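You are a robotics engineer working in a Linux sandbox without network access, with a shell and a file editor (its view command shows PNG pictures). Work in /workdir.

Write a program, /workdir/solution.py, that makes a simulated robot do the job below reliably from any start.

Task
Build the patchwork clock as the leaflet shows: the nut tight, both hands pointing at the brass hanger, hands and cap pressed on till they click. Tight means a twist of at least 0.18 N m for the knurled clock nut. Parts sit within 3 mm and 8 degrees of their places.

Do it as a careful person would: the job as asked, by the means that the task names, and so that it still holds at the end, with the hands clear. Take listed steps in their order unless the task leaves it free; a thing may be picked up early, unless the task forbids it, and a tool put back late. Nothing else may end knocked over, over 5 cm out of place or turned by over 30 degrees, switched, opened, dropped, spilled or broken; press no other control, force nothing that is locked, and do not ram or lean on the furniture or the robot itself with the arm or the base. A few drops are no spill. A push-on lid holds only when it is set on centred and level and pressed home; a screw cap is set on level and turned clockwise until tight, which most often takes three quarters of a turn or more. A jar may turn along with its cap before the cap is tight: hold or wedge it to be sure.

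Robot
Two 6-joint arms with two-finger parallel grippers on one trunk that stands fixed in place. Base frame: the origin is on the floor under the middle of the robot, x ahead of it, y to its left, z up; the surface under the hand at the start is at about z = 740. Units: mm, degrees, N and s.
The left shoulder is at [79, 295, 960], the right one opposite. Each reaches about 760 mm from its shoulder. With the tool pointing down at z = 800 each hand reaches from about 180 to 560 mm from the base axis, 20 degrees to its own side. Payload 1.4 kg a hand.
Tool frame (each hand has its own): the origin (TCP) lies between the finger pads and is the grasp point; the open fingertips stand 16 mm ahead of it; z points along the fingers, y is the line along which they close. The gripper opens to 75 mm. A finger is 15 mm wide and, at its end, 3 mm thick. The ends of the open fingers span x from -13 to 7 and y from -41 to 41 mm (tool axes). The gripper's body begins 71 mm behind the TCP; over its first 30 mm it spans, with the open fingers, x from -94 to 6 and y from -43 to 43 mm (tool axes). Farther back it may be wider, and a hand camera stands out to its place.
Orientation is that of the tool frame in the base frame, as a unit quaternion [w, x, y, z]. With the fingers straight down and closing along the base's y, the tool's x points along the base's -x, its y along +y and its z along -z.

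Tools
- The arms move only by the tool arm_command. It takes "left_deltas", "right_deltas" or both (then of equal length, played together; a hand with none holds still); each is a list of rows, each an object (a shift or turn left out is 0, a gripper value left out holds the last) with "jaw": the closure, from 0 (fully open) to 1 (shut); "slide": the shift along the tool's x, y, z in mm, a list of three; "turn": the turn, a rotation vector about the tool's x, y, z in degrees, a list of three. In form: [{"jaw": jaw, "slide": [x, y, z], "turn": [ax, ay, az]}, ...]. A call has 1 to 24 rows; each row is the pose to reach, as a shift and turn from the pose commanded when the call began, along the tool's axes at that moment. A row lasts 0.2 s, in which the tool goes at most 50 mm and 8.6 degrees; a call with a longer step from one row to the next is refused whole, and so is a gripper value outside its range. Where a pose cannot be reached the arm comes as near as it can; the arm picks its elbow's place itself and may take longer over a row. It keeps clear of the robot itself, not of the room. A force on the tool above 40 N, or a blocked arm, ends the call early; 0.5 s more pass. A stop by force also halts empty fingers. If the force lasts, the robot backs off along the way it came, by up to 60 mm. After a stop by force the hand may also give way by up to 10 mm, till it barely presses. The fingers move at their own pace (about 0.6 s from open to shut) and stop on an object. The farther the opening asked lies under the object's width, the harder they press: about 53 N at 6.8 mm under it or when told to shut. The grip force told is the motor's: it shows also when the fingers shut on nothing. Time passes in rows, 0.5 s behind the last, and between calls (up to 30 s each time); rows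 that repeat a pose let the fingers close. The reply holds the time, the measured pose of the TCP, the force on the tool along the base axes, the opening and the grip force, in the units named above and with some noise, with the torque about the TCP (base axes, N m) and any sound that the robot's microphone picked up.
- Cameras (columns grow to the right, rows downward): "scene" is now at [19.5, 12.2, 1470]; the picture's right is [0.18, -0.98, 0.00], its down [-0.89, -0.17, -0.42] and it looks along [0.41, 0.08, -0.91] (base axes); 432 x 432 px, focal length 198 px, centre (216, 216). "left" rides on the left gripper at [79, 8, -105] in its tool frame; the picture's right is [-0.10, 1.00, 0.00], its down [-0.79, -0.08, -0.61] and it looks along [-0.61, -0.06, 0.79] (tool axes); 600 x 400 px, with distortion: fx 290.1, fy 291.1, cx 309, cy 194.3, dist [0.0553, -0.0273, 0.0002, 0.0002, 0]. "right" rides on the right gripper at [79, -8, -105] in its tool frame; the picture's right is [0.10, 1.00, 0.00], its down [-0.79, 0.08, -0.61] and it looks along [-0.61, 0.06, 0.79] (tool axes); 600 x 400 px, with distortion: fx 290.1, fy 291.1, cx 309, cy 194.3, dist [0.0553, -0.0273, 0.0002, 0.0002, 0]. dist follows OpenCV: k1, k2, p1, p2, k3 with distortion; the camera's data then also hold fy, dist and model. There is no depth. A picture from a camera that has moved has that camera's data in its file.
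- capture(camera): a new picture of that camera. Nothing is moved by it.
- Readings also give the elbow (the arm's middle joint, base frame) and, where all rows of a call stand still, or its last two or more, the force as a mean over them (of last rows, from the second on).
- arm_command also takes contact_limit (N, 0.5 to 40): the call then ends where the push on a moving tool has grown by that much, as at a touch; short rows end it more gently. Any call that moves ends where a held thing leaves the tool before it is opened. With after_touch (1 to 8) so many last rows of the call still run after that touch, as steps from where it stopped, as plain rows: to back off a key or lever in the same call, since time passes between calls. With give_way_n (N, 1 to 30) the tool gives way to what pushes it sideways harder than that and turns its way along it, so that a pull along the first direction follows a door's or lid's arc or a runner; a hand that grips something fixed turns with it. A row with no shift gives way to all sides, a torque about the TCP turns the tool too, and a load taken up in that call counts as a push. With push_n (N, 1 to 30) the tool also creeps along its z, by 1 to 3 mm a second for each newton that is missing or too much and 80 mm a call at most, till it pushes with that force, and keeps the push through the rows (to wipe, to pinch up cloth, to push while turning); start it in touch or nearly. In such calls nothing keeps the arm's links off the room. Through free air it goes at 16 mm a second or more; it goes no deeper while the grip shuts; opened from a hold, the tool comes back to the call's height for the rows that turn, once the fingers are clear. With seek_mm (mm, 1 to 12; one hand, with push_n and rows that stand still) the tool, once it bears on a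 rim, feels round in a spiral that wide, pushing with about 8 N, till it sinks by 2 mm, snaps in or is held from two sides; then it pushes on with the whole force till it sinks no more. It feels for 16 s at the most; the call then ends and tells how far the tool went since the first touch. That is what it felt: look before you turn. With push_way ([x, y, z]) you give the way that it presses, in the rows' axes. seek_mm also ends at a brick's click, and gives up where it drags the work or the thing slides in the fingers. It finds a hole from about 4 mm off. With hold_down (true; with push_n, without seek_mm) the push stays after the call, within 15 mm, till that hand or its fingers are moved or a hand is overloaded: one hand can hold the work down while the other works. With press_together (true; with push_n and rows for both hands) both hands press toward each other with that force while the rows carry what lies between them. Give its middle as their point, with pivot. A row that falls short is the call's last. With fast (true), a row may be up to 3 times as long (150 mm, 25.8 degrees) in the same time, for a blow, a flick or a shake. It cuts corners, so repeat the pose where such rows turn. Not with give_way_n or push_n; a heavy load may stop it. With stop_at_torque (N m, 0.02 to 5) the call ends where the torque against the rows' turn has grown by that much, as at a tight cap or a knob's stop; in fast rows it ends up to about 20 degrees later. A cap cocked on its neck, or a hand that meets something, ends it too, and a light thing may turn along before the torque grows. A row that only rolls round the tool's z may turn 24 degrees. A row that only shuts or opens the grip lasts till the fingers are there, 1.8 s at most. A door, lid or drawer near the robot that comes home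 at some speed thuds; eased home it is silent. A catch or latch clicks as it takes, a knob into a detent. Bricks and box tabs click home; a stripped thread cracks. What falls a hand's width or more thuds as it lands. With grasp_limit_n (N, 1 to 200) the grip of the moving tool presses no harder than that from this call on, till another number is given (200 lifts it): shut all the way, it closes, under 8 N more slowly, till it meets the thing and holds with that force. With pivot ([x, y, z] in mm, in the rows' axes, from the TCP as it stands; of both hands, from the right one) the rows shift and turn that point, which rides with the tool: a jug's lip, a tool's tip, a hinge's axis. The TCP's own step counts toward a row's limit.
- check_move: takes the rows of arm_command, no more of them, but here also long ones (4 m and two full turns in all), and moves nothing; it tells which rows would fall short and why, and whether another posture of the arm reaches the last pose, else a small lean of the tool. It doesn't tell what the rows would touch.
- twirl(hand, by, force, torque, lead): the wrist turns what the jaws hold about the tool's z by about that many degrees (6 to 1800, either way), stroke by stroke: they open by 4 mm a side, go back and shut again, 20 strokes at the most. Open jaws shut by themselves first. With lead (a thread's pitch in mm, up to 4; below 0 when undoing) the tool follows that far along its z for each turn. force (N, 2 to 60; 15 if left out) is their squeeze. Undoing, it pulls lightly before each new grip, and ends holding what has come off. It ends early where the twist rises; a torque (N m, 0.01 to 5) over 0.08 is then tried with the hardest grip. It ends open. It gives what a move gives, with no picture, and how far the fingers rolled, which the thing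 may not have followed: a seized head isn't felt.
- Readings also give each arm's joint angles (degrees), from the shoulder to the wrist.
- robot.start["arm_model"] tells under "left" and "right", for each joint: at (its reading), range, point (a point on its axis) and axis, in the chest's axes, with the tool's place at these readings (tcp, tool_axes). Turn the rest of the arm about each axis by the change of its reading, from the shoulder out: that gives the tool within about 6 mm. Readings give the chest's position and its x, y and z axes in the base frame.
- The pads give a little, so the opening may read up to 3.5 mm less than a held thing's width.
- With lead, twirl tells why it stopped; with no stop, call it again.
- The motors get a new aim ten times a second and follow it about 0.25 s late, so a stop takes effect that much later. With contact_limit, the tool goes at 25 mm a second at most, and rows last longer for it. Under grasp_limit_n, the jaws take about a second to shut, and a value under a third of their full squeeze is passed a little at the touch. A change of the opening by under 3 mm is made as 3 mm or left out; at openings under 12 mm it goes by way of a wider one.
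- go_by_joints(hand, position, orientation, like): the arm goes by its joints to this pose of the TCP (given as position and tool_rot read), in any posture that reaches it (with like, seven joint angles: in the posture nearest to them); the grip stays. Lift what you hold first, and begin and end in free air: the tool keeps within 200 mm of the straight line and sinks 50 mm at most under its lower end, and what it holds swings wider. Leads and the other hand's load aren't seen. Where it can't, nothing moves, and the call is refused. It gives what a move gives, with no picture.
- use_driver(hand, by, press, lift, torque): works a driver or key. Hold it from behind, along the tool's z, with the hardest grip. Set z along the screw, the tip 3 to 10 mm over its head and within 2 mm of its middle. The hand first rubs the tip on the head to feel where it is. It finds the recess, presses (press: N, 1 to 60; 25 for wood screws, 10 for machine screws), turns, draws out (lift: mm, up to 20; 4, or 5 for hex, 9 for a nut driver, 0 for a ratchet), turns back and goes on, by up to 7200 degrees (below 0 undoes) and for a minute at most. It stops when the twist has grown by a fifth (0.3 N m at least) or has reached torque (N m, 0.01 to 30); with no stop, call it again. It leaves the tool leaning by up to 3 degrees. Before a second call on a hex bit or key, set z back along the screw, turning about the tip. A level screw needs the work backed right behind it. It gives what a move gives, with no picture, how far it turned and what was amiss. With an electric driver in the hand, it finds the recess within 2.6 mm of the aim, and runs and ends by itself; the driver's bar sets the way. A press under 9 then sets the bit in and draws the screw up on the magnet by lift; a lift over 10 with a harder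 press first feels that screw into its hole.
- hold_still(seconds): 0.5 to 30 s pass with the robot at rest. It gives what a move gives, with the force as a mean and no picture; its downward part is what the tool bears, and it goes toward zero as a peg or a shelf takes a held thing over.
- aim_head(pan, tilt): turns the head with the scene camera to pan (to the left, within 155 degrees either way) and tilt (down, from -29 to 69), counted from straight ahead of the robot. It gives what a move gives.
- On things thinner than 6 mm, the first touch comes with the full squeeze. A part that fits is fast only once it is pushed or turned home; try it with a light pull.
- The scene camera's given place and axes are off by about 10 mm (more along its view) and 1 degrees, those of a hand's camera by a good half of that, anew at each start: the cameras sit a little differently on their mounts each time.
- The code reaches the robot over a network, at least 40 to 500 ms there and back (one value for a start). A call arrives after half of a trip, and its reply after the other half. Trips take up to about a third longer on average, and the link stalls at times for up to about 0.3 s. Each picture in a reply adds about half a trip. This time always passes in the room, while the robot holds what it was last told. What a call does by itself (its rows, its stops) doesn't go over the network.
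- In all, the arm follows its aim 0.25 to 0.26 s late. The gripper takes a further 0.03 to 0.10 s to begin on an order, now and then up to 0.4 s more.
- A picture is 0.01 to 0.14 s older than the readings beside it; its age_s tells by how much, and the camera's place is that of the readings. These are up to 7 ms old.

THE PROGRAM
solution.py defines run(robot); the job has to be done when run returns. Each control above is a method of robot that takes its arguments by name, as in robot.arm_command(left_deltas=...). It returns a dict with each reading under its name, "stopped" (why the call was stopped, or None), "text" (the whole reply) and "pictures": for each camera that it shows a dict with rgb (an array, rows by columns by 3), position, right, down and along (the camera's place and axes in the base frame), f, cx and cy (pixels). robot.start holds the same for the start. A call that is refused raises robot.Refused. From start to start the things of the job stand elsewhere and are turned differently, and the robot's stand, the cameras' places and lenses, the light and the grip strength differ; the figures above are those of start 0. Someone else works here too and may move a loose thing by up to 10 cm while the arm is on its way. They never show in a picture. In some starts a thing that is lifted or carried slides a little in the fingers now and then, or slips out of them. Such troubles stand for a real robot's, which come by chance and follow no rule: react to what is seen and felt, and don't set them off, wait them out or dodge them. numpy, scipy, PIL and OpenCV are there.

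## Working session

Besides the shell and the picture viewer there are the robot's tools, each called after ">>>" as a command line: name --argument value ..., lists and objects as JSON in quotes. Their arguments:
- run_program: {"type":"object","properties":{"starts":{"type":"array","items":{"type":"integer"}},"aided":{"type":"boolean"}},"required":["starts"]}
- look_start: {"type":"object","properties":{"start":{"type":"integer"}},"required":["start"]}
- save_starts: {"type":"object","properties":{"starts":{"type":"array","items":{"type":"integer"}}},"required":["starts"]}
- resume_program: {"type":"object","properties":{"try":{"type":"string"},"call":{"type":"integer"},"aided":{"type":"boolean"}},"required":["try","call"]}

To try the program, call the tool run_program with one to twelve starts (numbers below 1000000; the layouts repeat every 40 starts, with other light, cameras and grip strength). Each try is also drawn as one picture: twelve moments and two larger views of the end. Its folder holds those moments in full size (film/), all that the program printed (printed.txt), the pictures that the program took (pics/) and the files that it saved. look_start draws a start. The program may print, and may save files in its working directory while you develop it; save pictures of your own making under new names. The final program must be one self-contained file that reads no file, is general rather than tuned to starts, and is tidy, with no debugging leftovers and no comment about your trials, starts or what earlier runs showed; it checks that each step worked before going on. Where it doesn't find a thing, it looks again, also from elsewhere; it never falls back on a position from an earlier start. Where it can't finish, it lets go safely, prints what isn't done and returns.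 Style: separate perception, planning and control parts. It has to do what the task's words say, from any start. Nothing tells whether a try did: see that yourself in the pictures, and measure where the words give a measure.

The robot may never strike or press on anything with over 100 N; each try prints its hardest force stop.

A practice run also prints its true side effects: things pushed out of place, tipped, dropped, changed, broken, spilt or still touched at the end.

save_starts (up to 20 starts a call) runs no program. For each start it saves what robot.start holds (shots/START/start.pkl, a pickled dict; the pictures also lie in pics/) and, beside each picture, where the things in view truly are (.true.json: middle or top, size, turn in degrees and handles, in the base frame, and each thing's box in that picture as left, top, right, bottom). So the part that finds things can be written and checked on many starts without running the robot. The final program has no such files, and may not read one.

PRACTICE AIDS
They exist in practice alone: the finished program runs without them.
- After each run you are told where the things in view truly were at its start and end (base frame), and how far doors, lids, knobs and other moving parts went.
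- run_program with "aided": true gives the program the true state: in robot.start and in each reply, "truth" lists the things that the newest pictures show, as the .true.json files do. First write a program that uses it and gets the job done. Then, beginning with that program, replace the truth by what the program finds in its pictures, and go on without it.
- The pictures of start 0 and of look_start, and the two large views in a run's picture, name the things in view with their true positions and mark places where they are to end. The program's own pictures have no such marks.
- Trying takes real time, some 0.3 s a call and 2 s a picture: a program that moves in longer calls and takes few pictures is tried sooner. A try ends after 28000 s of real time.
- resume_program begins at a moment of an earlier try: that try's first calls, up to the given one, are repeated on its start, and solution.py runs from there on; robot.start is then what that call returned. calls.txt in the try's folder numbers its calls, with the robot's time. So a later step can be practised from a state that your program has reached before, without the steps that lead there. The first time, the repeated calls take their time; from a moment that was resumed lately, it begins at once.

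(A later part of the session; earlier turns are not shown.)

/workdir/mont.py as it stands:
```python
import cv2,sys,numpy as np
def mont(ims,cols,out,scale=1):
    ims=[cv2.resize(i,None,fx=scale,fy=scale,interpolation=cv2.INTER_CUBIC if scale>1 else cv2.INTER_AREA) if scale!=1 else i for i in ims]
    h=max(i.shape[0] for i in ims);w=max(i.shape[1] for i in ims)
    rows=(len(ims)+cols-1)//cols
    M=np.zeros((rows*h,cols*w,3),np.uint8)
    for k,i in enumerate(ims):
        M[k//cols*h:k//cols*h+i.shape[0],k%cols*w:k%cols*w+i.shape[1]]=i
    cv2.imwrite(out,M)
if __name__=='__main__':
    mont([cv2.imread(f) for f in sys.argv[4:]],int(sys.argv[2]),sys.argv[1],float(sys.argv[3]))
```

```bash
cd /workdir; cat src/d_planning.py | sed -n 330,540p; cat harness.py
```

```text
    spots = scene.free_spots(part, reserved)
    for cost, index, lean in sorted(options)[:40]:
        start = starts[index]
        arm, grip = start.arm, start.grip
        turned = Pose(R=rot_y(-lean) @ TOOL_DOWN @ grip.tool.R.T)
        pads = (turned @ grip.tool)(np.vstack(finger_points(PAD_OUTLINE, grip.span)))
        turned = turned.raised(-np.vstack([pads, *kind.at(turned)])[:, 2].min())
        spots.sort(key=lambda s: abs(flat_distance(s[0], arm.kin.base) - 330) + 0.3 * flat_distance(s[0], part.pose.p)
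                   - 3 * min(s[1], 45))
        poses = [level_pose(spot, yaw) @ turned for spot, _ in spots[:12] for yaw in range(0, 360, 30)]
        downs = stances(scene, [arm], kind, poses, [grip], heights)
        if downs:
            return Plan(part, start, downs[0], None, cost)
    return None


def plan_clearing(scene, arms, part):
    """A carry that takes away a neighbour which keeps the hand from a part."""
    near = [other for other in scene.loose if other is not part and flat_distance(other.pose.p, part.pose.p) < 190]
    for others in [[other] for other in near] + list(itertools.combinations(near, 2)):
        for stance in pick_stances(scene, arms, part, others)[:1]:
            return plan_righting(scene, others[0], pick_stances(scene, arms, others[0]), [stance.tool(PALM.mean(0))])
    return None


def plan_carry(scene, arms, parts, seats):
    """The next carry for these alike parts and their free seats; None if there is no way."""
    starts = {part: pick_stances(scene, arms, part) for part in parts}
    for part in parts:
        if not starts[part]:
            plan = plan_clearing(scene, arms, part)
        else:
            plan = None if part.on_table else plan_righting(scene, part, starts[part])
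        if plan:
            return plan
    parts = [part for part in parts if part.on_table]
    if not parts:
        return None
    ends = {seat: seat_stances(scene, arms, parts[0].kind, seat) for seat in seats}
    options = []
    for part in filter(starts.get, parts):
        for seat in filter(ends.get, seats):
            relay_cost = starts[part][0].cost + 2 * ends[seat][0].cost + RELAY_COST
            options.append((relay_cost - 2 * ends[seat][0].cost, part, seat, None))
            pair = best_pair(starts[part], ends[seat])
            if pair:
                options.append((pair[0].cost + 2 * (pair[1].cost - ends[seat][0].cost), part, seat, pair))

    def with_the_rest(option):
        rest = [other[0] for other in options if other[1] is not option[1] and other[2] is not option[2]]
        return 1.01 * option[0] + min(rest, default=0)

    for cost, part, seat, pair in sorted(options, key=with_the_rest):
        plan = Plan(part, *pair, seat, cost) if pair else plan_relay(scene, part, starts[part], ends[seat])
        if plan:
            return plan
    return None


def plan_shift(scene, arms):
    """A better place for a plate that is hard to reach or crowds a part, and the parts to clear away first."""
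    now = scene.level_plate
    parts = [(part, np.vstack(part.kind.at(part.pose))[:, :2]) for part in scene.loose if part.on_table]
    hanger = now.R[:2, 0] * 108

    def crowded(place, gap):
        return [part for part, points in parts
                if np.linalg.norm(points - place, axis=1).min() < PLATE_RADIUS + gap
                or np.linalg.norm(points - place - hanger, axis=1).min() < 12 + gap]

    stuck = crowded(now.p[:2], 2)

    def cost(place, gap=12):
        stretch = min(flat_distance(place, arm.kin.base) for arm in arms) - PRESS_REACH
        return (max(place[0] - 470, 320 - place[0], abs(place[1]) - 250, 0 if scene.unfinished()[0].is_petal else stretch, 0)
                + 0.15 * flat_distance(place, now.p) + sum(60 if part in stuck else 25 for part in crowded(place, gap)))

    if cost(now.p[:2], 2) < 22:
        return None, []
    best = min((now.p[:2] + [x, y] for x in range(-120, 81, 5) for y in range(-120, 121, 10) if np.hypot(x, y) >= 20),
               key=cost)
    if cost(best) > cost(now.p[:2], 2) - 15:
        return None, []
    return np.r_[best, FACE_HEIGHT], [part for part in crowded(best, 12) if part not in stuck]


def plan_slide(scene, arms, place):
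    """The stance from which the plate can be slid to a place, held by its shaft or by the medallion on it."""
    span, tips = (2 * SHAFT_STEPS[-1][0], 18.0) if scene.free_seats(MEDALLION) else (2 * MEDALLION.radius, 15.0)
    heights, options = Heights([solid for kind, seat in scene.built if kind.is_hand
                                for solid in kind.at(scene.level_plate @ seat)], 2), []
    for arm, lean, pose in itertools.product(arms, range(-20, 41, 10), turns_of(NUT, scene.level_plate, 30)):
        grip = Grip(((0, 0), 90, span), lean, tips)
        pair = [Stance(scene, arm, NUT, at, grip) for at in (pose, Pose(place, pose.R))]
        if pair[0].is_clear(heights, grip.opening):
            options.append((pair[0].cost + pair[1].cost, pair[0]))
    cost, start = min(options, key=lambda option: option[0])
    return start if cost < np.inf else None


def plan_press(scene, arms, kind):
    """The stance in which both fingertips stand on top of a part on the shaft, on either side of the shaft."""
    span = 2.0 if kind is CAP else 2 * kind.hole + 3
    grips = [Grip(((0, 0), 90, span), lean, kind.height) for lean in (-5, 0, 5, 10)]
    found = stances(scene, arms, kind, turns_of(NUT, scene.level_plate @ SEATS[kind][0]), grips,
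                    Heights([s for part in scene.loose for s in part.kind.at(part.pose)], 3), span)
    return min(found, key=lambda stance: stance.cost + abs(stance.grip.lean), default=None)


def plan_strokes(scene, arms):
    """The stance from which the nut can be turned clockwise the farthest, and by how many degrees."""
    heights, best = Heights(scene.solids(bare=True), 1), (-np.inf, None, 0)
    seat = scene.level_plate.raised(NUT_GRIP_HEIGHT)
    for arm, grip in itertools.product(arms, GRIPS[NUT]):
        ring = [Stance(scene, arm, NUT, seat @ level_pose([0, 0, 0], -yaw), grip) for yaw in range(0, 360, 10)]
        good = [s.cost < 25 and s.cramp < 8 and arm.kin.margin(s.q) > 9 and s.is_clear(heights, 40) for s in ring]
        for first in np.flatnonzero(good):
            run = [ring[first]]
            while len(run) < 19 and good[(first + len(run)) % 36]:
                if abs(ring[(first + len(run)) % 36].q - run[-1].q).max() > 25:
                    break
                run.append(ring[(first + len(run)) % 36])
            worth = 10 * len(run) - 2 * abs(grip.lean) - 2 * np.mean([stance.cost for stance in run])
            if worth > best[0] and len(run) > 3:
                best = (worth, run[0], 10 * (len(run) - 1))
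    return best[1:]


class Search:
    """Where a seat's mouth may truly lie around the place at which it is seen, given the strokes that missed it.

    clearance: by how much the mouth is wider than what goes into it, a side; span: how far out the strokes end.
    """

    def __init__(self, clearance, span):
        steps = np.linspace(-3, 3, 41)
        self.spots = np.array([[x, y] for x in steps for y in steps])
        self.clearance, self.span = clearance, span
        self.odds = 1 / (1 + np.square(self.spots).sum(1) / 1.5) ** 3
        self.pull = 1.2                                 # the friction (N) that a stroke has to overcome
        self.start = self.end = None

    def passed(self, start, end):
        """How surely a stroke finds the mouth, for each place where it may lie."""
        stroke = (end - start)[:2]
        along = np.clip((self.spots - start[:2]) @ stroke / (stroke @ stroke + 1e-6), 0, 1)
        return ramp(self.clearance - np.linalg.norm(start[:2] + np.outer(along, stroke) - self.spots, axis=1), 0, 0.8)

    def next_stroke(self, here, handy):
        """The best shift from where the last stroke has ended; strokes along the handy way go the truest."""
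        def promise(end):
            stroke = (end - here)[:2]
            return (self.odds @ self.passed(here, end)) * (1 + abs(stroke @ handy[:2]) / (np.linalg.norm(stroke) + 1))

        if self.start is not None and max(self.start[2], here[2]) < 1.5:
            self.odds *= 1 - 0.75 * self.passed(self.start, here)
            shortfall = (self.end - here)[:2] @ (self.end - self.start)[:2] / flat_distance(self.end, self.start)
            self.pull = np.clip(self.pull + 0.15 * shortfall, 0.4, 2.6)
        self.start, self.end = here, max((self.span * rot_z(angle)[:, 0] for angle in range(0, 360, 8)), key=promise)
        if here[2] > 1.5 and flat_distance(here, (0, 0)) > 1:
            self.end = np.zeros(3)
        return (self.end - here)[:2]


def view_poses(scene, arm, target, distance, lowest):
    """Tool poses, with their joints, from which a point shows in the free upper part of the picture."""
    found = []
    for lean in range(-20, 51, 10):
        for roll in range(-90, 91, 30):
            for aside in (-20, 0, 20):
                R = rot_z(bearing(target - arm.kin.base)) @ rot_x(aside) @ rot_y(-lean) @ rot_z(roll) @ TOOL_DOWN
                tool = Pose(target - distance * R @ SIGHT_LINE - R @ arm.mount.p, R)
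                q = arm.kin.inverse(tool)
                if (arm.kin.margin(q) > 8 and tool.p[2] > lowest and body_clearance(arm.kin, q) > 25
                        and 190 < tool.p[0] < scene.safe_x and -90 < -arm.kin.sign * tool.p[1] < 470):
                    slant = np.degrees(np.arccos(-(R @ SIGHT_LINE)[2]))
                    found.append((slant + 0.25 * abs(roll) + 0.3 * abs(aside), tool, q))
    return [(tool, q) for _, tool, q in sorted(found, key=lambda f: f[0])]


def varied(poses, count, trait):
    """Of (tool, joints) pairs, the first and those that differ the most from it and from each other in a trait."""
    chosen = poses[:1]
    while len(chosen) < min(count, len(poses)):
        chosen.append(max(poses, key=lambda pose: min(np.linalg.norm(trait(*pose) - trait(*c)) for c in chosen)))
    return [tool for tool, _ in sorted(chosen, key=lambda pose: pose[1][5])]


def air_path(scene, arm, goal, load):
    """Joint waypoints to a tool pose that keep the gripper, and the points of its load, over everything."""
    kin, start = arm.kin, arm.tool
    corners = [start, goal]
    if flat_distance(start.p, goal.p) > 110:
        corners[1:1] = [pose.shifted([np.clip(x, 300, scene.safe_x) - x, 0, 0])
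                        for pose, x in ((pose, pose(FINGERTIP)[0]) for pose in (start, goal))]
    joints = [arm.q] + [kin.nearest(pose, FINGERTIP) for pose in corners[1:]]
    poses = []
    for a, b, qa, qb in zip(corners, corners[1:], joints, joints[1:]):
        steps = int(max(np.linalg.norm(a.p - b.p) / 20, abs(qb - qa).max() / 6)) + 1
        for share in np.linspace(0, 1, steps + 1)[bool(poses):]:
            pose = kin.forward(qa + (qb - qa) * share)
            poses.append(pose.shifted(a(FINGERTIP) + (b(FINGERTIP) - a(FINGERTIP)) * share - pose(FINGERTIP)))
    heights = Heights(scene.solids(), 22)
    cloud = np.vstack([gripper_cloud(arm.opening), *load])
    need = np.array([max(14 - heights.clearance(pose(cloud)), 0) for pose in poses])
    apart = abs(np.subtract.outer(np.arange(len(poses)), np.arange(len(poses))))
    lift = np.maximum(need - 12 * np.maximum(apart - 2, 0), 0).max(1)
    poses = ([poses[0].raised(h) for h in np.arange(8, lift[0], 8)] + [p.raised(h) for p, h in zip(poses, lift)]
             + [poses[-1].raised(h) for h in np.arange(0, lift[-1], 8)[::-1]])
    return [kin.nearest(pose, FINGERTIP) for pose in poses]


# ======================================================================== DEV HARNESS
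import pickle, io, base64, time, functools, traceback, re, os, zlib
np.set_printoptions(precision=2, suppress=True, linewidth=220)
LOGF = None
def log(*a):
    global LOGF
    if LOGF is None: LOGF = open('log.txt', 'w')
    print(f'[{SPY.n} {SPY.clock:.0f}s]', *a, file=LOGF); LOGF.flush()
class Spy:
    def __init__(s, robot, n=0):
        s.truth = []; s.limit = globals().get('LIMIT', 1300)
        s.robot, s.start, s.Refused, s.n, s.pics, s.clock = robot, robot.start, robot.Refused, n, 0, 0
        s.f = open('replies.pkl', 'wb'); s.keep(('start', {}, robot.start)); s.last = robot.start
    def keep(s, item):
        name, kw, r = item
        r = dict(r); r['pictures'] = {c: {**p, 'rgb': cv2.imencode('.png', p['rgb'], [cv2.IMWRITE_PNG_COMPRESSION, 1])[1]} for c, p in r.get('pictures', {}).items()}
        pickle.dump((s.n, name, kw, r), s.f); s.f.flush()
    def __getattr__(s, name):
        f = getattr(s.robot, name)
        def call(**kw):
            if s.n > s.limit: raise RuntimeError('call limit')
            try: r = f(**kw)
            except s.Refused as e:
                log('REFUSED', name, e); raise
            s.n += 1; s.clock = r.get('clock', s.clock); s.keep((name, kw, r)); s.last = r
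            if r.get('truth'): s.truth = r['truth']
            extra = [l for l in r['text'].splitlines() if not re.match(r'^(clock|left_|right_|chest|head pan|stops so far|pictures?\b|\w+ joints allow)', l.strip()) and l.strip()]
            if name != 'capture' and (extra or r['stopped']): log('  TEXT', name, r['stopped'], ' | '.join(extra)[:400])
            return r
        return call
def _shared():
    d = {}
    for i, k in enumerate(KINDS):
        d['K%d' % i] = k
        for j, g in enumerate(GRIPS[k]): d['G%d_%d' % (i, j)] = g
        for j, g in enumerate(PINCHES[k]): d['P%d_%d' % (i, j)] = g
    for i, s in enumerate(PETAL_SEATS): d['S%d' % i] = s
    for k, s in globals().get('SEATS', {}).items():
        for j, t in enumerate(s):
            if not k.is_petal: d['T%s%d' % (k.name, j)] = t
    return d
def dump_state(b):
    ids = {id(v): k for k, v in _shared().items() if k[0] not in 'GP'}; ids[id(SPY)] = 'robot'
    for k, v in globals().items():
        if isinstance(v, type) and v.__module__ == Pose.__module__: ids[id(v)] = 'C' + k
    class P(pickle.Pickler):
        def persistent_id(s, o): return ids.get(id(o))
    f = io.BytesIO(); P(f, 2).dump(b); return f.getvalue()
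def load_state(data, robot=None):
    d = _shared(); d['robot'] = robot
    class U(pickle.Unpickler):
        def persistent_load(s, k): return globals()[k[1:]] if k[0] == 'C' else d.get(k, GRIPS[PETALS[0]][0])
    b = U(io.BytesIO(data)).load()
    for k, v in vars(Scene()).items(): vars(b.scene).setdefault(k, v)
    return b
def checkpoint(b, tag=''):
    open('state_%d.pkl' % SPY.n, 'wb').write(dump_state(b)); log('CHECKPOINT', SPY.n, tag)
def wrap_(owner, name, before=None, after=None):
    g = globals(); f = g.get(name) if owner is None else getattr(g.get(owner), name, None)
    if f is None: return
    @functools.wraps(f)
    def w(*a, **k):
        c = before(*a, **k) if before else None
        try: r = f(*a, **k)
        except Trouble as e:
            if not getattr(e, 'told', 0): e.told = 1; log('TROUBLE in', name, e)
            raise
        if after: after(r, c, *a, **k)
        return r
    if owner is None: g[name] = w
    else: setattr(g[owner], name, w)
def pz(p): return f'{p.p} rv{to_rotvec(p.R)}'
def fz(f): return f'ag {f.agreement:.2f} n {f.points} vis {f.visible:.2f}'
def install():
    for line in HOOKS: line()
HOOKS = []
```

```bash
cd /workdir; sed -n 1,330p src/c_perception.py
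```

```text
# ======================================================================== perception

# colour: hue, hue tolerance, least saturation, least and greatest value, all relative to the bare table
COLOURS = {"red": (0, 10, 0.36, 0.10, 9), "yellow": (51, 12, 0.42, 0.25, 9), "green": (116, 32, 0.26, 0.05, 9),
           "blue": (221, 20, 0.20, 0.10, 9), "purple": (269, 22, 0.22, 0.10, 9), "pink": (336, 14, 0.13, 0.15, 9),
           "brass": (35, 12, 0.55, 0.08, 1.2), "orange": (19, 10, 0.45, 0.08, 9), "wood": (39, 17, 0.14, 0.35, 9),
           "cream": (48, 28, 0.045, 0.80, 9)}


def ramp(x, middle, width):
    return np.clip((x - middle) / width + 0.5, 0, 1)


def sample(image, uv):
    uv = np.asarray(uv, np.float32)
    return cv2.remap(image, uv[..., 0], uv[..., 1], cv2.INTER_LINEAR, borderMode=cv2.BORDER_REPLICATE)


def fill_hulls(outlines, shape):
    out = np.zeros(shape, np.uint8)
    for uv in outlines:
        cv2.fillConvexPoly(out, cv2.convexHull(np.round(np.clip(uv, -3000, 3000) * 8).astype(np.int32)), 1, shift=3)
    return out


def table_colour(rgb, guess=None):
    """The colour of the bare table: the commonest light grey in the picture."""
    pixels = rgb[:260:4, ::4].reshape(-1, 3).astype(float) + 1
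    white = np.ones(3) if guess is None else guess / guess.mean()
    for tolerance in ((0.22, 0.10, 0.05) if guess is None else (0.07,)):
        balanced = pixels / white
        grey = pixels[(np.ptp(balanced, axis=1) < tolerance * balanced.max(1)) & (balanced.min(1) > 75)]
        if len(grey) < 150:
            return np.full(3, 190.0) if guess is None else guess
        colour = np.median(grey, axis=0)
        white = colour / colour.mean()
    return colour


class View:
    """A hand camera's picture, with the joint readings and the poses of the tool and the camera."""

    def __init__(self, picture, reading, tool, mount, opening, white):
        self.fx, self.fy = picture["f"], picture.get("fy", picture["f"])
        self.cx, self.cy = picture["cx"], picture["cy"]
        self.dist = np.array(picture.get("dist", np.zeros(5)), float)
        self.picture, self.raw = picture, picture["rgb"]
        self.size = np.array(self.raw.shape[1::-1])
        self.reading, self.opening = reading, opening
        level = table_colour(self.raw, white).mean() / white.mean()
        self.rgb = (self.raw / (white * level)).astype(np.float32)
        self.hsv = cv2.cvtColor(cv2.GaussianBlur(self.rgb, (0, 0), 0.6), cv2.COLOR_RGB2HSV)
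        self.place(tool, mount)

    def place(self, tool, mount):
        self.tool, self.camera = tool, tool @ mount
        pixels = np.stack(np.meshgrid(*(np.arange(1.5, size, 4) for size in self.size)), -1)
        spots = [self.on_plane(pixels, min(height, self.camera.p[2])) for height in PLATFORM_HEIGHTS]
        beyond = np.min([np.maximum(s[:, 0] - PLATFORM_FRONT, abs(s[:, 1]) - PLATFORM_END) for s in spots], axis=0)
        beyond = cv2.resize(beyond.reshape(len(pixels), -1), self.raw.shape[1::-1])
        black = cv2.dilate((self.likeness("black") > 0.5).astype(np.uint8), np.ones((5, 5)))
        self.platform = beyond < np.where(black, 18, -10)

    def local(self, points):
        return (np.asarray(points, float) - self.camera.p) @ self.camera.R

    def lens(self, X):
        """Pixels of points given in the camera's axes."""
        depth = np.maximum(X[..., 2], 5.0)
        x, y = X[..., 0] / depth, X[..., 1] / depth
        r2 = np.minimum(x * x + y * y, 2.2)
        k1, k2, p1, p2, k3 = self.dist
        gain = 1 + r2 * (k1 + r2 * (k2 + r2 * k3))
        return np.stack([self.fx * (x * gain + 2 * p1 * x * y + p2 * (r2 + 2 * x * x)) + self.cx,
                         self.fy * (y * gain + p1 * (r2 + 2 * y * y) + 2 * p2 * x * y) + self.cy], -1)

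    def project(self, points):
        return self.lens(self.local(points))

    def rays(self, uv):
        matrix = np.array([[self.fx, 0, self.cx], [0, self.fy, self.cy], [0, 0, 1]])
        flat = cv2.undistortPoints(np.asarray(uv, float).reshape(-1, 1, 2), matrix, self.dist).reshape(-1, 2)
        return np.c_[flat, np.ones(len(flat))] @ self.camera.R.T

    def on_plane(self, uv, height):
        """Where the rays of these pixels meet a level plane; far away for rays that miss it."""
        rays = self.rays(uv)
        return self.camera.p + rays * ((height - self.camera.p[2]) / np.minimum(rays[:, 2:], -0.02))

    def inside(self, uv, border=4):
        return np.all((uv > border) & (uv < self.size - 1 - border), axis=-1)

    def mask(self, solids, grow=0):
        """The pixels that convex solids, given in the room's frame, cover."""
        out = fill_hulls([self.project(solid) for solid in solids], self.raw.shape[:2])
        if grow:
            out = cv2.dilate(out, cv2.getStructuringElement(cv2.MORPH_ELLIPSE, (2 * grow + 1,) * 2))
        return out > 0

    def hidden(self, solids=(), grow=3):
        """The pixels behind the robot's platform, the gripper or the given solids."""
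        return self.platform | self.mask([self.tool(s) for s in gripper_solids(self.opening)] + list(solids), grow)

    def covered(self, mask, uv):
        ij = np.clip(np.round(uv).astype(int), 0, self.size - 1)
        return mask[ij[..., 1], ij[..., 0]]

    def likeness(self, colour):
        """For each pixel, from 0 to 1, how much it looks like this colour."""
        hue, saturation, value = np.moveaxis(self.hsv, 2, 0)
        if colour in ("black", "blacker than shade"):
            light = ramp(value, 0.48, 0.3) if colour == "black" else ramp(np.log(value + 0.02), -1.2, 2.0)
            return (1 - light) * (1 - ramp(saturation * value, 0.13, 0.08))
        if colour == "dark":
            around = cv2.blur(cv2.morphologyEx(value, cv2.MORPH_CLOSE, np.ones((35, 35))), (15, 15))
            return 1 - ramp(value / (around + 0.01), 0.62, 0.6)
        centre, tolerance, least, darkest, lightest = COLOURS[colour]
        like = ramp(tolerance - abs(wrap(hue - centre)), 0, 0.6 * tolerance) * ramp(saturation, least, 0.7 * least)
        like *= ramp(value, darkest, 0.1) * (1 - ramp(value, lightest, 0.2))
        if colour == "cream":
            like *= 1 - ramp(saturation, 0.25, 0.06)
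        return like


def outline_samples(view, solid, pose, spacing):
    """Points along a convex solid's outline in the picture: in its own frame, as pixels, and outward normals."""
    X = view.local(pose(solid))
    flat = X[:, :2] / np.maximum(X[:, 2:], 5.0) * view.fx
    corners = cv2.convexHull(flat.astype(np.float32), returnPoints=False, clockwise=False).ravel()
    ring = np.r_[corners, corners[0]]
    run = np.r_[0, np.cumsum(np.linalg.norm(np.diff(flat[ring], axis=0), axis=1))]
    at = np.linspace(0, run[-1], int(np.clip(run[-1] / spacing, 8, 250)), endpoint=False) + 0.3
    edge = np.clip(np.searchsorted(run, at) - 1, 0, len(corners) - 1)
    along = solid[ring[edge + 1]] - solid[ring[edge]]
    points = solid[ring[edge]] + along * ((at - run[edge]) / (np.diff(run)[edge] + 1e-9))[:, None]
    uv = view.project(pose(points))
    tangent = view.project(pose(points + 0.01 * along)) - uv
    tangent /= np.linalg.norm(tangent, axis=1, keepdims=True) + 1e-12
    return points, uv, np.c_[tangent[:, 1], -tangent[:, 0]]


def find_edges(view, likeness, uv, normals, reach):
    """How far along each normal the likeness ends (pixels), and whether it clearly does; with none, any edge will do."""
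    step = 0.25
    offsets = np.arange(-reach - 2, reach + 2 + step, step)
    path = uv[:, None] + normals[:, None] * offsets[None, :, None]
    colour = sample(view.rgb, path)
    slope = np.linalg.norm(colour[:, 11:-5] - colour[:, 5:-11], axis=2)
    if likeness is None:
        fall = worth = np.ones_like(slope)
    else:
        like = sample(likeness, path)
        fall = like[:, :-16] - like[:, 16:]
        worth = np.maximum(fall, 0) * (1.1 - like[:, 16:]) ** 2
    offsets = offsets[8:-8]
    best = (worth * slope * (1 - 0.3 * abs(offsets) / reach)).argmax(1)
    rows = np.arange(len(uv))
    peak = slope[rows, best]
    weight = np.maximum(slope - 0.6 * peak[:, None], 0) * (abs(offsets - offsets[best][:, None]) < 1.3)
    shift = (weight * offsets).sum(1) / (weight.sum(1) + 1e-9)
    return shift, (fall[rows, best] > 0.24) & (peak > 0.04) & (best > 0) & (best < len(offsets) - 1)


class Feature:
    """A convex solid whose outline shows against a different colour, unless the given pixels hide it."""

    def __init__(self, solid, likeness, hidden, spacing=2.5):
        self.solid, self.likeness, self.hidden, self.spacing = solid, likeness, hidden, spacing


class Fit:
    """A fitted pose, the share of the visible outline that agrees with it, and how firmly it is fixed."""

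    def __init__(self, pose, agreement=0.0, points=0, visible=0.0, information=None):
        self.pose, self.agreement, self.points, self.visible = pose, agreement, points, visible
        self.information = np.zeros((6, 6)) if information is None else information


def match_outlines(view, features_at, pose, reach):
    """Model points, the edge pixels found for them, their normals, and the counts in view and in all."""
    found, in_view, total = [], 0, 0
    for feature in features_at(pose):
        points, uv, normals = outline_samples(view, feature.solid, pose, feature.spacing)
        total += len(uv)
        keep = view.inside(uv) & ~view.covered(feature.hidden, uv)
        if not keep.any():
            continue
        points, uv, normals = points[keep], uv[keep], normals[keep]
        in_view += len(uv)
        shift, clear = find_edges(view, feature.likeness, uv, normals, reach)
        edges = uv + normals * shift[:, None]
        clear &= ~view.covered(feature.hidden, edges)
        found.append(np.c_[points, edges, normals][clear])
    found = np.vstack(found) if found else np.zeros((0, 7))
    return found[:, :3], found[:, 3:5], found[:, 5:], in_view, total


def fit_outlines(view, features_at, start, spread, reaches=(6, 3, 2), axes=np.eye(3)):
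    """Refines a pose until the features' outlines lie on the picture's edges.

    spread: how far it may lie from the start, as three shifts (mm) and three turns (degrees) along the axes.
    """
    pixel_noise = 0.7
    both = np.kron(np.eye(2), axes)
    stiffness = both @ np.diag(1 / np.square(spread)) @ both.T
    pose, fit = start, Fit(start)
    for reach in reaches:
        points, edges, normals, in_view, total = match_outlines(view, features_at, pose, reach)
        if len(points) < 6:
            return Fit(pose, visible=in_view / max(total, 1))

        def misfit(trial):
            return ((view.project(trial(points)) - edges) * normals).sum(1)

        for scale in (reach / 2, reach / 3, reach / 4):
            error = misfit(pose)
            J = np.column_stack([(misfit(pose.nudged(0.02 * axis)) - error) / 0.02 for axis in np.eye(6)])
            weight = 1 / (1 + (error / scale) ** 2) / pixel_noise ** 2
            information = J.T @ (J * weight[:, None])
            pull = J.T @ (weight * error) + stiffness @ start.step_to(pose)
            pose = pose.nudged(-np.linalg.solve(information + stiffness, pull))
        agreeing = int((abs(misfit(pose)) < 0.9).sum())
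        fit = Fit(pose, agreeing / in_view, agreeing, in_view / total, information)
    return fit


def part_features(view, kind, hidden):
    """A function that lists the outlines of a part at a given pose."""
    if kind is MEDALLION:
        foot, face = (cylinder(kind.radius, height, height, 36) for height in (0, kind.height))
        hole = Feature(cylinder(kind.hole, kind.height, kind.height, 16), view.likeness("dark"), hidden, 1.2)
        return lambda pose: [hole, Feature(face, None, hidden, 3.5),
                             Feature(foot, None, hidden | view.mask([pose(face)], 2), 3.5)]
    like = view.likeness("blacker than shade" if kind.is_hand else kind.colour)

    def features_at(pose):
        if len(kind.solids) == 1:
            return [Feature(kind.solids[0], like, hidden, 2.5 if kind.is_petal else 1.5)]
        hub, blade = kind.solids
        return [Feature(hub, like, hidden | view.mask([pose(blade)], 2), 1.2),
                Feature(blade, like, hidden | view.mask([pose(hub)], 2))]
    return features_at


def fit_part(view, kind, start, spread, behind=(), reaches=(6, 3, 2), axes=np.eye(3)):
    """Fits a part near a given pose; behind: solids that may hide some of it."""
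    return fit_outlines(view, part_features(view, kind, view.hidden(behind, 2)), start, spread, reaches, axes)


def apparent_shift(view, solid, pose, other):
    """How far apart (mm, across the line of sight) a solid's corners show in two poses."""
    pixels = np.sqrt(np.square(view.project(pose(solid)) - view.project(other(solid))).sum(1).mean())
    return float(pixels * view.local(pose.p)[2] / view.fx)


def seated_pose(view, kind, pose, behind):
    """A part's pose if the picture shows it in the given one, a hand perhaps a little turned; else None."""
    starts = [pose @ level_pose([0, 0, 0], yaw) for yaw in (range(-24, 25, 6) if kind.is_hand else [0])]
    fit = max((fit_part(view, kind, start, [1.5, 1.5, 1.5, 3, 3, 3], behind, (8, 4, 2)) for start in starts),
              key=lambda fit: fit.points * fit.agreement)
    seen = Pose(fit.pose.p, pose.R) if kind.is_hand else fit.pose
    return fit.pose if fit.agreement > 0.45 and apparent_shift(view, kind.solids[0], pose, seen) < 2.6 else None


def fit_plate(view, start, spread, built=(), others=(), reaches=(6, 3, 2)):
    """Fits the plate by its rim, hanger, bare ribs and seated petals.

    built: the kinds and seats of the parts on it; others: solids in the room that may hide some of it.
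    """
    petals = [(kind, seat) for kind, seat in built if kind.is_petal]
    petals.sort(key=lambda petal: np.linalg.norm(start(petal[1].p) - view.camera.p))
    middle = SHAFT + [solid for kind, seat in built if not kind.is_petal for solid in kind.at(seat)]
    like = {colour: view.likeness(colour) for colour in {"wood", "dark", "brass"} | {k.colour for k, _ in petals}}

    def features_at(pose):
        hidden = view.hidden([pose(solid) for solid in middle] + list(others))
        features = []
        for kind, seat in petals:
            features.append(Feature(seat(PETAL_BODY), like[kind.colour], hidden, 5))
            hidden = hidden | view.mask([pose(seat(PETAL_BODY))], 2)
        return features + [Feature(rib, like["dark"], hidden) for rib in RIBS] + [
            Feature(PLATE_DISC, like["wood"], hidden | view.mask([pose(HANGER)], 3), 5),
            Feature(HANGER, like["brass"], hidden | view.mask([pose(PLATE_DISC)], 3), 4)]
    return fit_outlines(view, features_at, start, spread, reaches)


def find_plate(view, around, reach, built=()):
    """Looks for the plate within reach of a point: a coloured disc on the bare table, then its turn."""
    cell, hidden = 4.0, view.hidden()
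    steps = np.arange(-reach - 120, reach + 121, cell)
    grid = np.stack(np.meshgrid(around[0] + steps, around[1] + steps, [FACE_HEIGHT], indexing="ij"), -1)[:, :, 0]

    def evidence(image, points):
        uv = view.project(points)
        seen = view.inside(uv) & ~view.covered(hidden, uv)
        return (2 * sample(image, uv.reshape(-1, uv.shape[-2], 2)).reshape(seen.shape) - 1) * seen

    radius = np.hypot(*np.meshgrid(*[np.arange(-120, 121, cell)] * 2))
    pattern = ((radius > 35) & (radius < 90)) - 1.3 * ((radius > 101) & (radius < 120))
    scores = cv2.matchTemplate(evidence(ramp(view.hsv[..., 1], 0.14, 0.08), grid).astype(np.float32),
                               pattern.astype(np.float32), cv2.TM_CCORR) / abs(pattern).sum()
    marks = [("brass", np.array([[x, y, -2] for x in (103, 110, 117) for y in (-7, 7)]))]
    for rib, seat in zip(RIBS, PETAL_SEATS):
        seated = [kind.colour for kind, place in built if place is seat]
        marks.append((seated[0], seat([[0, 0, 11], [15, 0, 11]])) if seated
                     else ("dark", seat([[-1, 0, 4], [9, 0, 4]])))
    like = {colour: cv2.GaussianBlur(view.likeness(colour), (0, 0), 1.5) for colour, _ in marks}
    shifts = np.array([[x, y, 0] for x in range(-9, 10, 3) for y in range(-9, 10, 3)])
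    turns = np.array([rot_z(yaw) for yaw in range(0, 360, 3)])
    best = None
    for _ in range(3):
        row, column = np.unravel_index(scores.argmax(), scores.shape)
        if scores[row, column] < 0.25:
            break
        scores[max(row - 15, 0):row + 15, max(column - 15, 0):column + 15] = -1
        middles = grid[row + 30, column + 30] + shifts
        votes = sum(evidence(like[colour], middles[:, None, None] + points @ turns.transpose(0, 2, 1)).sum(2)
                    for colour, points in marks)
        shift, turn = np.unravel_index(votes.argmax(), votes.shape)
        fit = fit_plate(view, Pose(middles[shift], turns[turn]), [20, 20, 20, 5, 5, 5], built, (), (8, 5, 3, 2))
        if fit.agreement > 0.55 and fit.visible > 0.3 and (best is None or fit.points > best.points):
            best = fit
    return best


def hanger_votes(view, plate):
    """For each of the twelve hours of a plate's pose, how much brass shows beyond the rim."""
    points = np.array([[x, y, -2] for x in (104, 109, 114, 119) for y in (-7, 7)])
    uv = view.project(plate(np.array([points @ seat.R.T for seat in PETAL_SEATS])))
```

```bash
cd /workdir; sed -n 330,620p src/c_perception.py; cat dev.py
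```

```text
    uv = view.project(plate(np.array([points @ seat.R.T for seat in PETAL_SEATS])))
    seen = view.inside(uv) & ~view.covered(view.hidden([plate(PLATE_DISC)]), uv)
    return ((2 * sample(view.likeness("brass"), uv) - 1) * seen).mean(1)


def nearest_hour(plate, yaw):
    """A plate's pose, turned by whole hours to point as nearly as it can in a given direction."""
    return plate @ level_pose([0, 0, 0], 30 * round(wrap(yaw - plate.yaw) / 30))


def plate_in_views(views, expected, built):
    """The plate near its expected pose, turned as the hanger shows or else as expected; None if it is not there."""
    fits = [(view, fit) for view in views for fit in [find_plate(view, expected.p, 130, built)] if fit]
    if not fits:
        return None
    plate = nearest_hour(max(fits, key=lambda sighting: sighting[1].points)[1].pose, expected.yaw)
    votes = sum(hanger_votes(view, nearest_hour(fit.pose, plate.yaw)) for view, fit in fits) + 0.5 * np.eye(12)[0]
    return plate @ Pose(R=PETAL_SEATS[votes.argmax()].R)


def fit_fingers(views, nominal):
    """The camera's pose on the tool, from where the two fingers show in its pictures."""
    a, b = FINGER_EDGES[:-1], FINGER_EDGES[1:]
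    counts = np.array([5, 5, 16, 4, 4, 8, 5, 8])
    points = np.vstack([np.linspace(p, q, 2 * n + 1)[1::2] for p, q, n in zip(a, b, counts)])
    along = np.repeat(b - a, counts, axis=0)
    blacks = [view.likeness("black") for view in views]

    def outline(view, mount):
        to_camera = mount.inverse()
        uv, ahead = (np.vstack([view.lens(to_camera(f)) for f in finger_points(p, view.opening)])
                     for p in (points, points + 0.01 * along))
        tangent = (ahead - uv) / np.linalg.norm(ahead - uv, axis=1, keepdims=True)
        return uv, np.c_[tangent[:, 1], -tangent[:, 0]] * np.repeat([1, -1], len(points))[:, None]

    def contrast(mount):
        total = 0.0
        for view, black in zip(views, soft):
            uv, normals = outline(view, mount)
            total += (sample(black, (uv - 3 * normals)[None]) - sample(black, (uv + 3 * normals)[None])).sum()
        return total

    soft = [cv2.GaussianBlur(black, (0, 0), 2.5) for black in blacks]
    grid = np.arange(-15, 16, 3.0)
    mount = max((nominal.shifted([x, y, z]) for x in grid for y in grid for z in grid), key=contrast)
    spread = np.array([6, 6, 6, 0.5, 0.5, 0.5])
    for reach in (7, 3, 2):
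        matches = []
        for view, black in zip(views, blacks):
            uv, normals = outline(view, mount)
            shift, clear = find_edges(view, black, uv, normals, reach)
            matches.append((uv + normals * shift[:, None], normals * clear[:, None]))

        def misfit(x):
            trial = nominal.nudged(x[:6])
            errors = [((outline(view, trial)[0] - edges) * normals).sum(1) + x[6] * normals.any(1)
                      for view, (edges, normals) in zip(views, matches)]
            return np.r_[np.concatenate(errors), 0.5 * x[:6] / spread, x[6]]
        found = least_squares(misfit, np.r_[nominal.step_to(mount), 0], loss="cauchy", f_scale=reach / 5)
        mount = nominal.nudged(found.x[:6])
    return mount


def blobs(mask, least):
    """The pixels (column, row) of each connected patch of at least so many."""
    count, labels, stats, _ = cv2.connectedComponentsWithStats(mask.astype(np.uint8))
    for label in range(1, count):
        left, top, width, height, area = stats[label]
        if area >= least:
            yield np.argwhere(labels[top:top + height, left:left + width] == label)[:, ::-1] + [left, top]


def patch_pose(view, kind, pixels, height):
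    """The level pose in which a part lying at this height best explains a patch of pixels."""
    spots = view.on_plane(pixels, height + (1.5 if kind.colour == "black" else kind.height / 2))[:, :2]
    middle = spots.mean(0)
    if kind.is_round:
        return [level_pose([*middle, height], 0)]
    axis = np.linalg.eigh(np.cov((spots - middle).T))[1][:, 1]
    if kind.is_petal:
        return [level_pose([*(middle - 3.8 * rot_z(yaw)[:2, 0]), height], yaw)
                for yaw in bearing(axis) + np.array([0, 180, 30, 210, -30, 150])]
    poses = []
    for way in (axis, -axis):
        end = ((spots - middle) @ way).min()
        poses.append(level_pose([*(middle + way * (end + 10)), height], bearing(way)))
    return poses


class Patch:
    """Connected pixels of one colour, cut out of a picture together with their surroundings."""

    BORDER = 40

    def __init__(self, view, pixels, hidden):
        self.view, self.middle, self.area = view, pixels.mean(0), len(pixels)
        self.corner = np.maximum(pixels.min(0) - self.BORDER, 0)
        (left, top), (right, bottom) = self.corner, pixels.max(0) + self.BORDER
        self.open = ~hidden[top:bottom, left:right]
        self.mask = np.zeros_like(self.open)
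        self.mask[pixels[:, 1] - top, pixels[:, 0] - left] = True

    def overlap(self, solids):
        """Intersection over union of the patch and the outline of some solids."""
        model = fill_hulls([self.view.project(solid) - self.corner for solid in solids], self.mask.shape) > 0
        model &= self.open
        return np.count_nonzero(model & self.mask) / np.count_nonzero(model | self.mask)

    def share_of(self, kind, spot):
        """The patch's size over that of a part lying level at a spot."""
        return self.area / max(self.view.mask(kind.at(Pose(spot - UP * kind.height / 2))).sum(), 1)


def colour_mask(view, kind):
    mask = (view.likeness(kind.colour) > 0.5).astype(np.uint8)
    return (cv2.morphologyEx(mask, cv2.MORPH_CLOSE, np.ones((5, 5))) if kind.is_petal else mask) > 0


def find_parts(view, kind, height, wanted, behind=()):
    """Every fit of this kind of part lying level at the given height, at places that wanted(point) accepts."""
    hidden = view.hidden(behind)
    if kind is MEDALLION:
        candidates = (view.hsv[..., 2] < 0.75 * cv2.blur(view.hsv[..., 2], (15, 15))) & ~hidden
    else:
        candidates = colour_mask(view, kind) & ~hidden
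    features_at = part_features(view, kind, hidden)
    fits = []
    for pixels in blobs(candidates, 4 if kind is MEDALLION else 12):
        spot = view.on_plane(pixels.mean(0), height + kind.height)[0]
        if not wanted(spot):
            continue
        if kind is MEDALLION:
            start = level_pose(spot - UP * kind.height, 0)
            hole = view.mask([start(cylinder(kind.hole, kind.height, kind.height))]).sum()
            if not 0.25 * hole < len(pixels) < 2.0 * hole:
                continue
        else:
            patch = Patch(view, pixels, hidden)
            if not 0.3 < patch.share_of(kind, spot) < 2.5:
                continue
            start = max(patch_pose(view, kind, pixels, height), key=lambda pose: patch.overlap(kind.at(pose)))
        spread = [10, 10, kind.depth_spread, 0.3, 0.3, 0.1 if kind.is_round else 30]
        fit = fit_outlines(view, features_at, start, spread, (8, 4, 2, 2) if kind.is_petal else (5, 3, 2))
        if kind is not MEDALLION and patch.overlap(kind.at(fit.pose)) < 0.5:
            continue
        if fit.agreement > (0.7 if kind is MEDALLION else 0.45) and fit.visible > 0.45 and abs(fit.pose.p[2] - height) < 5:
            fits.append(fit)
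    return fits


def crossing(patches):
    """The point nearest to the rays through some patches, and by how far it misses the farthest."""
    rays = [patch.view.rays(patch.middle)[0] for patch in patches]
    across = np.array([np.eye(3) - np.outer(ray, ray) / (ray @ ray) for ray in rays])
    origins = np.array([patch.view.camera.p for patch in patches])
    point = np.linalg.solve(across.sum(0) + 1e-6 * np.eye(3), np.einsum("nij,nj->i", across, origins))
    return point, np.linalg.norm(np.einsum("nij,nj->ni", across, point - origins), axis=1).max()


def fit_patches(kind, patches, point):
    """The pose, at any tilt, in which a part near a point best explains its patches, and how well it does."""
    def score(pose):
        solids = kind.at(pose)
        sunk = max(TABLE_HEIGHT - 2 - min(solid[:, 2].min() for solid in solids), 0)
        return np.mean([patch.overlap(solids) for patch in patches]) - 0.01 * sunk - 0.0003 * pose.tilt

    def improved(pose):
        for size in (4.0, 2.0, 1.0, 0.5):
            steps = np.vstack([np.eye(6), -np.eye(6)]) * [size, size, size, 3 * size, 3 * size, 3 * size]
            for _ in range(10):
                trial = max([pose] + [pose.nudged(step) for step in steps], key=score)
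                if trial is pose:
                    break
                pose = trial
        return pose

    tilts = [np.eye(3)] + [from_rotvec(tilt * rot_z(way)[:, 0]) for tilt in (20, 40, 60, 85) for way in range(0, 360, 45)]
    turns = [tilt @ rot_z(yaw) for tilt in tilts for yaw in range(0, 360, 360 if kind.is_round else 20)]
    starts = sorted((Pose(point - R @ kind.middle, R) for R in turns), key=score)
    views = [patch.view for patch in patches]
    fits = [fit_in_views(views, kind, improved(start)) for start in starts[-8:]]
    return max((((agreement + score(pose)) / 2, pose) for agreement, pose in fits), key=lambda fit: fit[0])


def fit_in_views(views, kind, pose):
    """Refines a pose by the part's outlines in several pictures; also gives how well they agree with it."""
    camera_noise = np.diag(np.square([1.5, 1.5, 1.5, 1, 1, 1]))
    for spread in ([5, 5, 5, 12, 12, 12], [3, 3, 3, 6, 6, 6]):
        fits = [fit_part(view, kind, pose, spread, (), (6, 4, 2)) for view in views]
        fits = [fit for fit in fits if fit.visible > 0.5]
        weights = [fit.agreement ** 4 * np.linalg.inv(np.linalg.inv(fit.information + 1e-4 * np.eye(6)) + camera_noise)
                   for fit in fits]
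        pull = sum((weight @ pose.step_to(fit.pose) for weight, fit in zip(weights, fits)), np.zeros(6))
        pose = pose.nudged(np.linalg.solve(sum(weights) + 0.002 * np.eye(6), pull))
    return sum(fit.agreement for fit in fits) / (len(fits) + 0.3), pose


def shows_slot(view, kind, pose):
    """From 1 to -1: whether the picture shows the dark slot in the underside of a petal, where it should."""
    facing = pose.R[:, 2] @ (pose.p - view.camera.p) / np.linalg.norm(pose.p - view.camera.p)
    uv = view.project(pose([[[x, y, 0] for x in range(-3, 12, 2)] for y in np.arange(-8, 8.1, 1)]))
    if not kind.is_petal or facing < 0.3 or not view.inside(uv).all() or view.covered(view.hidden(), uv).any():
        return 0.0
    across = np.percentile(sample(view.hsv[..., 2], uv), 70, axis=1)
    return float(2 * ramp(1 - across[4:-4].min() / min(across[:4].max(), across[-4:].max()), 0.33, 0.2) - 1)


def right_side_up(views, kind, pose, likely_up):
    """A pose or its overturned twin: as a petal's slot tells, or else the one that is nearer to what is likely."""
    twin = kind.overturned(pose)
    votes = sum(shows_slot(view, kind, pose) - shows_slot(view, kind, twin) for view in views)
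    return pose if votes + 0.5 * pose.R[:, 2] @ likely_up > 0 else twin


def find_strays(views, kind, known):
    """Poses, the likeliest first, of parts that lie anyhow, from pictures of one place taken from several sides.

    known: the solids of things that look alike but are accounted for.
    """
    patches = []
    for view in views:
        hidden = view.hidden(known)
        patches.append([Patch(view, pixels, hidden) for pixels in blobs(colour_mask(view, kind) & ~hidden, 12)])
    found, tried = [], []
    for these, those in itertools.combinations(patches, 2):
        for pair in itertools.product(these, those):
            point, miss = crossing(pair)
            if (miss > 6 or not TABLE_HEIGHT - 8 < point[2] < FACE_HEIGHT + 60
                    or any(np.linalg.norm(point - other) < 12 for other in tried)
                    or not all(0.25 < patch.share_of(kind, point) < 2.2 for patch in pair)):
                continue
            tried.append(point)
            nearest = [min(some, key=lambda p: np.linalg.norm(p.view.project(point) - p.middle))
                       for some in patches if some]
            found.append(fit_patches(kind, [p for p in nearest if p in pair or crossing([*pair, p])[1] < 9], point))
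    poses = []
    for score, pose in sorted(found, key=lambda f: -f[0]):
        if score > 0.55 and all(np.linalg.norm(pose(kind.middle) - other(kind.middle)) > 12 for other in poses):
            poses.append(pose)
    return poses


def gather_sightings(views, kinds, plate, behind):
    """Kinds and poses of the parts that the pictures show on the table, the surest first."""
    groups = []
    for view in views:
        def wanted(point):
            return (np.linalg.norm(point - view.camera.p) < 620 and point[0] < 850 and abs(point[1]) < 720
                    and flat_distance(point, plate.p) > PLATE_RADIUS - 10)
        for kind in kinds:
            for fit in find_parts(view, kind, TABLE_HEIGHT, wanted, behind):
                weight = (fit.agreement * fit.visible) ** 2 * 300 / np.linalg.norm(fit.pose.p - view.camera.p)
                group = next((g for g in groups if g[0] is kind and flat_distance(g[1][0][1].p, fit.pose.p) < 18), None)
                if group is None:
                    groups.append((kind, [(weight, fit.pose)]))
                else:
                    group[1].append((weight, fit.pose))
    groups.sort(key=lambda group: -sum(weight for weight, _ in group[1]))
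    best = [(kind, max(seen, key=lambda s: s[0])[1]) for kind, seen in groups]
    return [(kind, level_pose([*pose.p[:2], TABLE_HEIGHT], pose.yaw)) for kind, pose in best]


def calibrate(arms, sightings):
    """Each arm's joint offsets and the plate's pose, from (arm, view, fit) sightings of the level plate.

    Also gives the sightings that agree with these; the others date from before or after the plate was moved.
    """
    def terms_of(arm, view, fit):
        lever = np.eye(6)
        lever[:3, 3:] = np.radians(np.cross(np.eye(3), fit.pose.p - view.camera.p).T)
        arm_noise = np.diag(np.square([0.6, 0.6, 0.6, 0.12, 0.12, 0.12]))
        noise = np.linalg.inv(fit.information + 1e-3 * np.eye(6)) * 4 + lever @ arm_noise @ lever.T
        return arm, view.reading, view.tool.inverse() @ fit.pose, np.linalg.inv(np.linalg.cholesky(noise))

    def misses(x, terms):
        level, offsets = level_pose([x[0], x[1], FACE_HEIGHT], x[2]), dict(zip(arms, x[3:].reshape(-1, 6)))
        return [level.step_to(arm.kin.forward(reading + offsets[arm]) @ seen) for arm, reading, seen, _ in terms]

    def misfit(x):
        return np.concatenate([term[3] @ miss for term, miss in zip(terms, misses(x, terms))] + [x[3:] / 2.0])

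    x = np.zeros(3 + 6 * len(arms))
    while sightings:
        terms = [terms_of(*sighting) for sighting in sightings]
        x[:3] = np.r_[np.median([fit.pose.p[:2] for _, _, fit in sightings], axis=0), sightings[0][2].pose.yaw]
        x = least_squares(misfit, x, loss="soft_l1", f_scale=2).x
        off = np.linalg.norm(np.array(misses(x, terms))[:, :2], axis=1)
        if off.max() < 7:
            break
        sightings = [sighting for sighting, miss in zip(sightings, off) if miss < max(7, 0.8 * off.max())]
    return x[3:].reshape(-1, 6), level_pose([x[0], x[1], FACE_HEIGHT], x[2]), sightings
import glob,pickle,json,sys
_src=''.join(open(f).read() for f in sorted(glob.glob('/workdir/src/*.py')))
exec(compile(_src,'SRC','exec'))
open('/workdir/tmp/SRC.py','w').write(_src)
from mont import mont
np.set_printoptions(precision=2,suppress=True,linewidth=200)
def rundir(run): return sorted(glob.glob(f'/workdir/runs/{run}*'),key=len)[0]
def load(run): return pickle.load(open(glob.glob(f'/workdir/runs/{run}*/log.pkl')[0],'rb'))
def draw(view,items,scale=3):
    im=cv2.resize(np.ascontiguousarray(view.raw[...,::-1]),None,fx=scale,fy=scale,interpolation=cv2.INTER_CUBIC)
    for solids,pose,col in items:
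        for s in solids:
            u=(view.project(pose(s))+.5)*scale-.5
            cv2.polylines(im,[cv2.convexHull(np.round(np.clip(u,-9000,9000)*8).astype(np.int32))],True,col,1,cv2.LINE_AA,3)
    return im
def crop(im,view,p,w,h,scale=3):
    u=(view.project(p)*scale).astype(int);x=int(np.clip(u[0]-w//2,0,im.shape[1]-w));y=int(np.clip(u[1]-h//2,0,im.shape[0]-h));return im[y:y+h,x:x+w]
exec(open('/workdir/harness.py').read())
def replies(run):
    f=open(rundir(run)+'/replies.pkl','rb');out={}
    while True:
        try: n,name,kw,r=pickle.load(f)
        except EOFError: return out
        r['name'],r['kw']=name,kw
        if name=='capture': r={**{k:v for k,v in out[n-1].items() if k.startswith(('left','right'))},**r}
        out[n]=r
def state(run,n): return load_state(open(f'{rundir(run)}/state_{n}.pkl','rb').read())
def view_of(arm,r):
    arm.note(r);p=dict(r['pictures'][arm.side]);p['rgb']=cv2.imdecode(p['rgb'],1)
    return View(p,arm.reading,arm.tool,arm.mount,arm.opening,arm.white)
import os,re as _re
def checkpoints(run): return sorted(int(_re.search(r'\d+',f)[0]) for f in os.listdir(rundir(run)) if f.startswith('state'))
def state_before(run,n): return state(run,max(c for c in checkpoints(run) if c<=n))
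```

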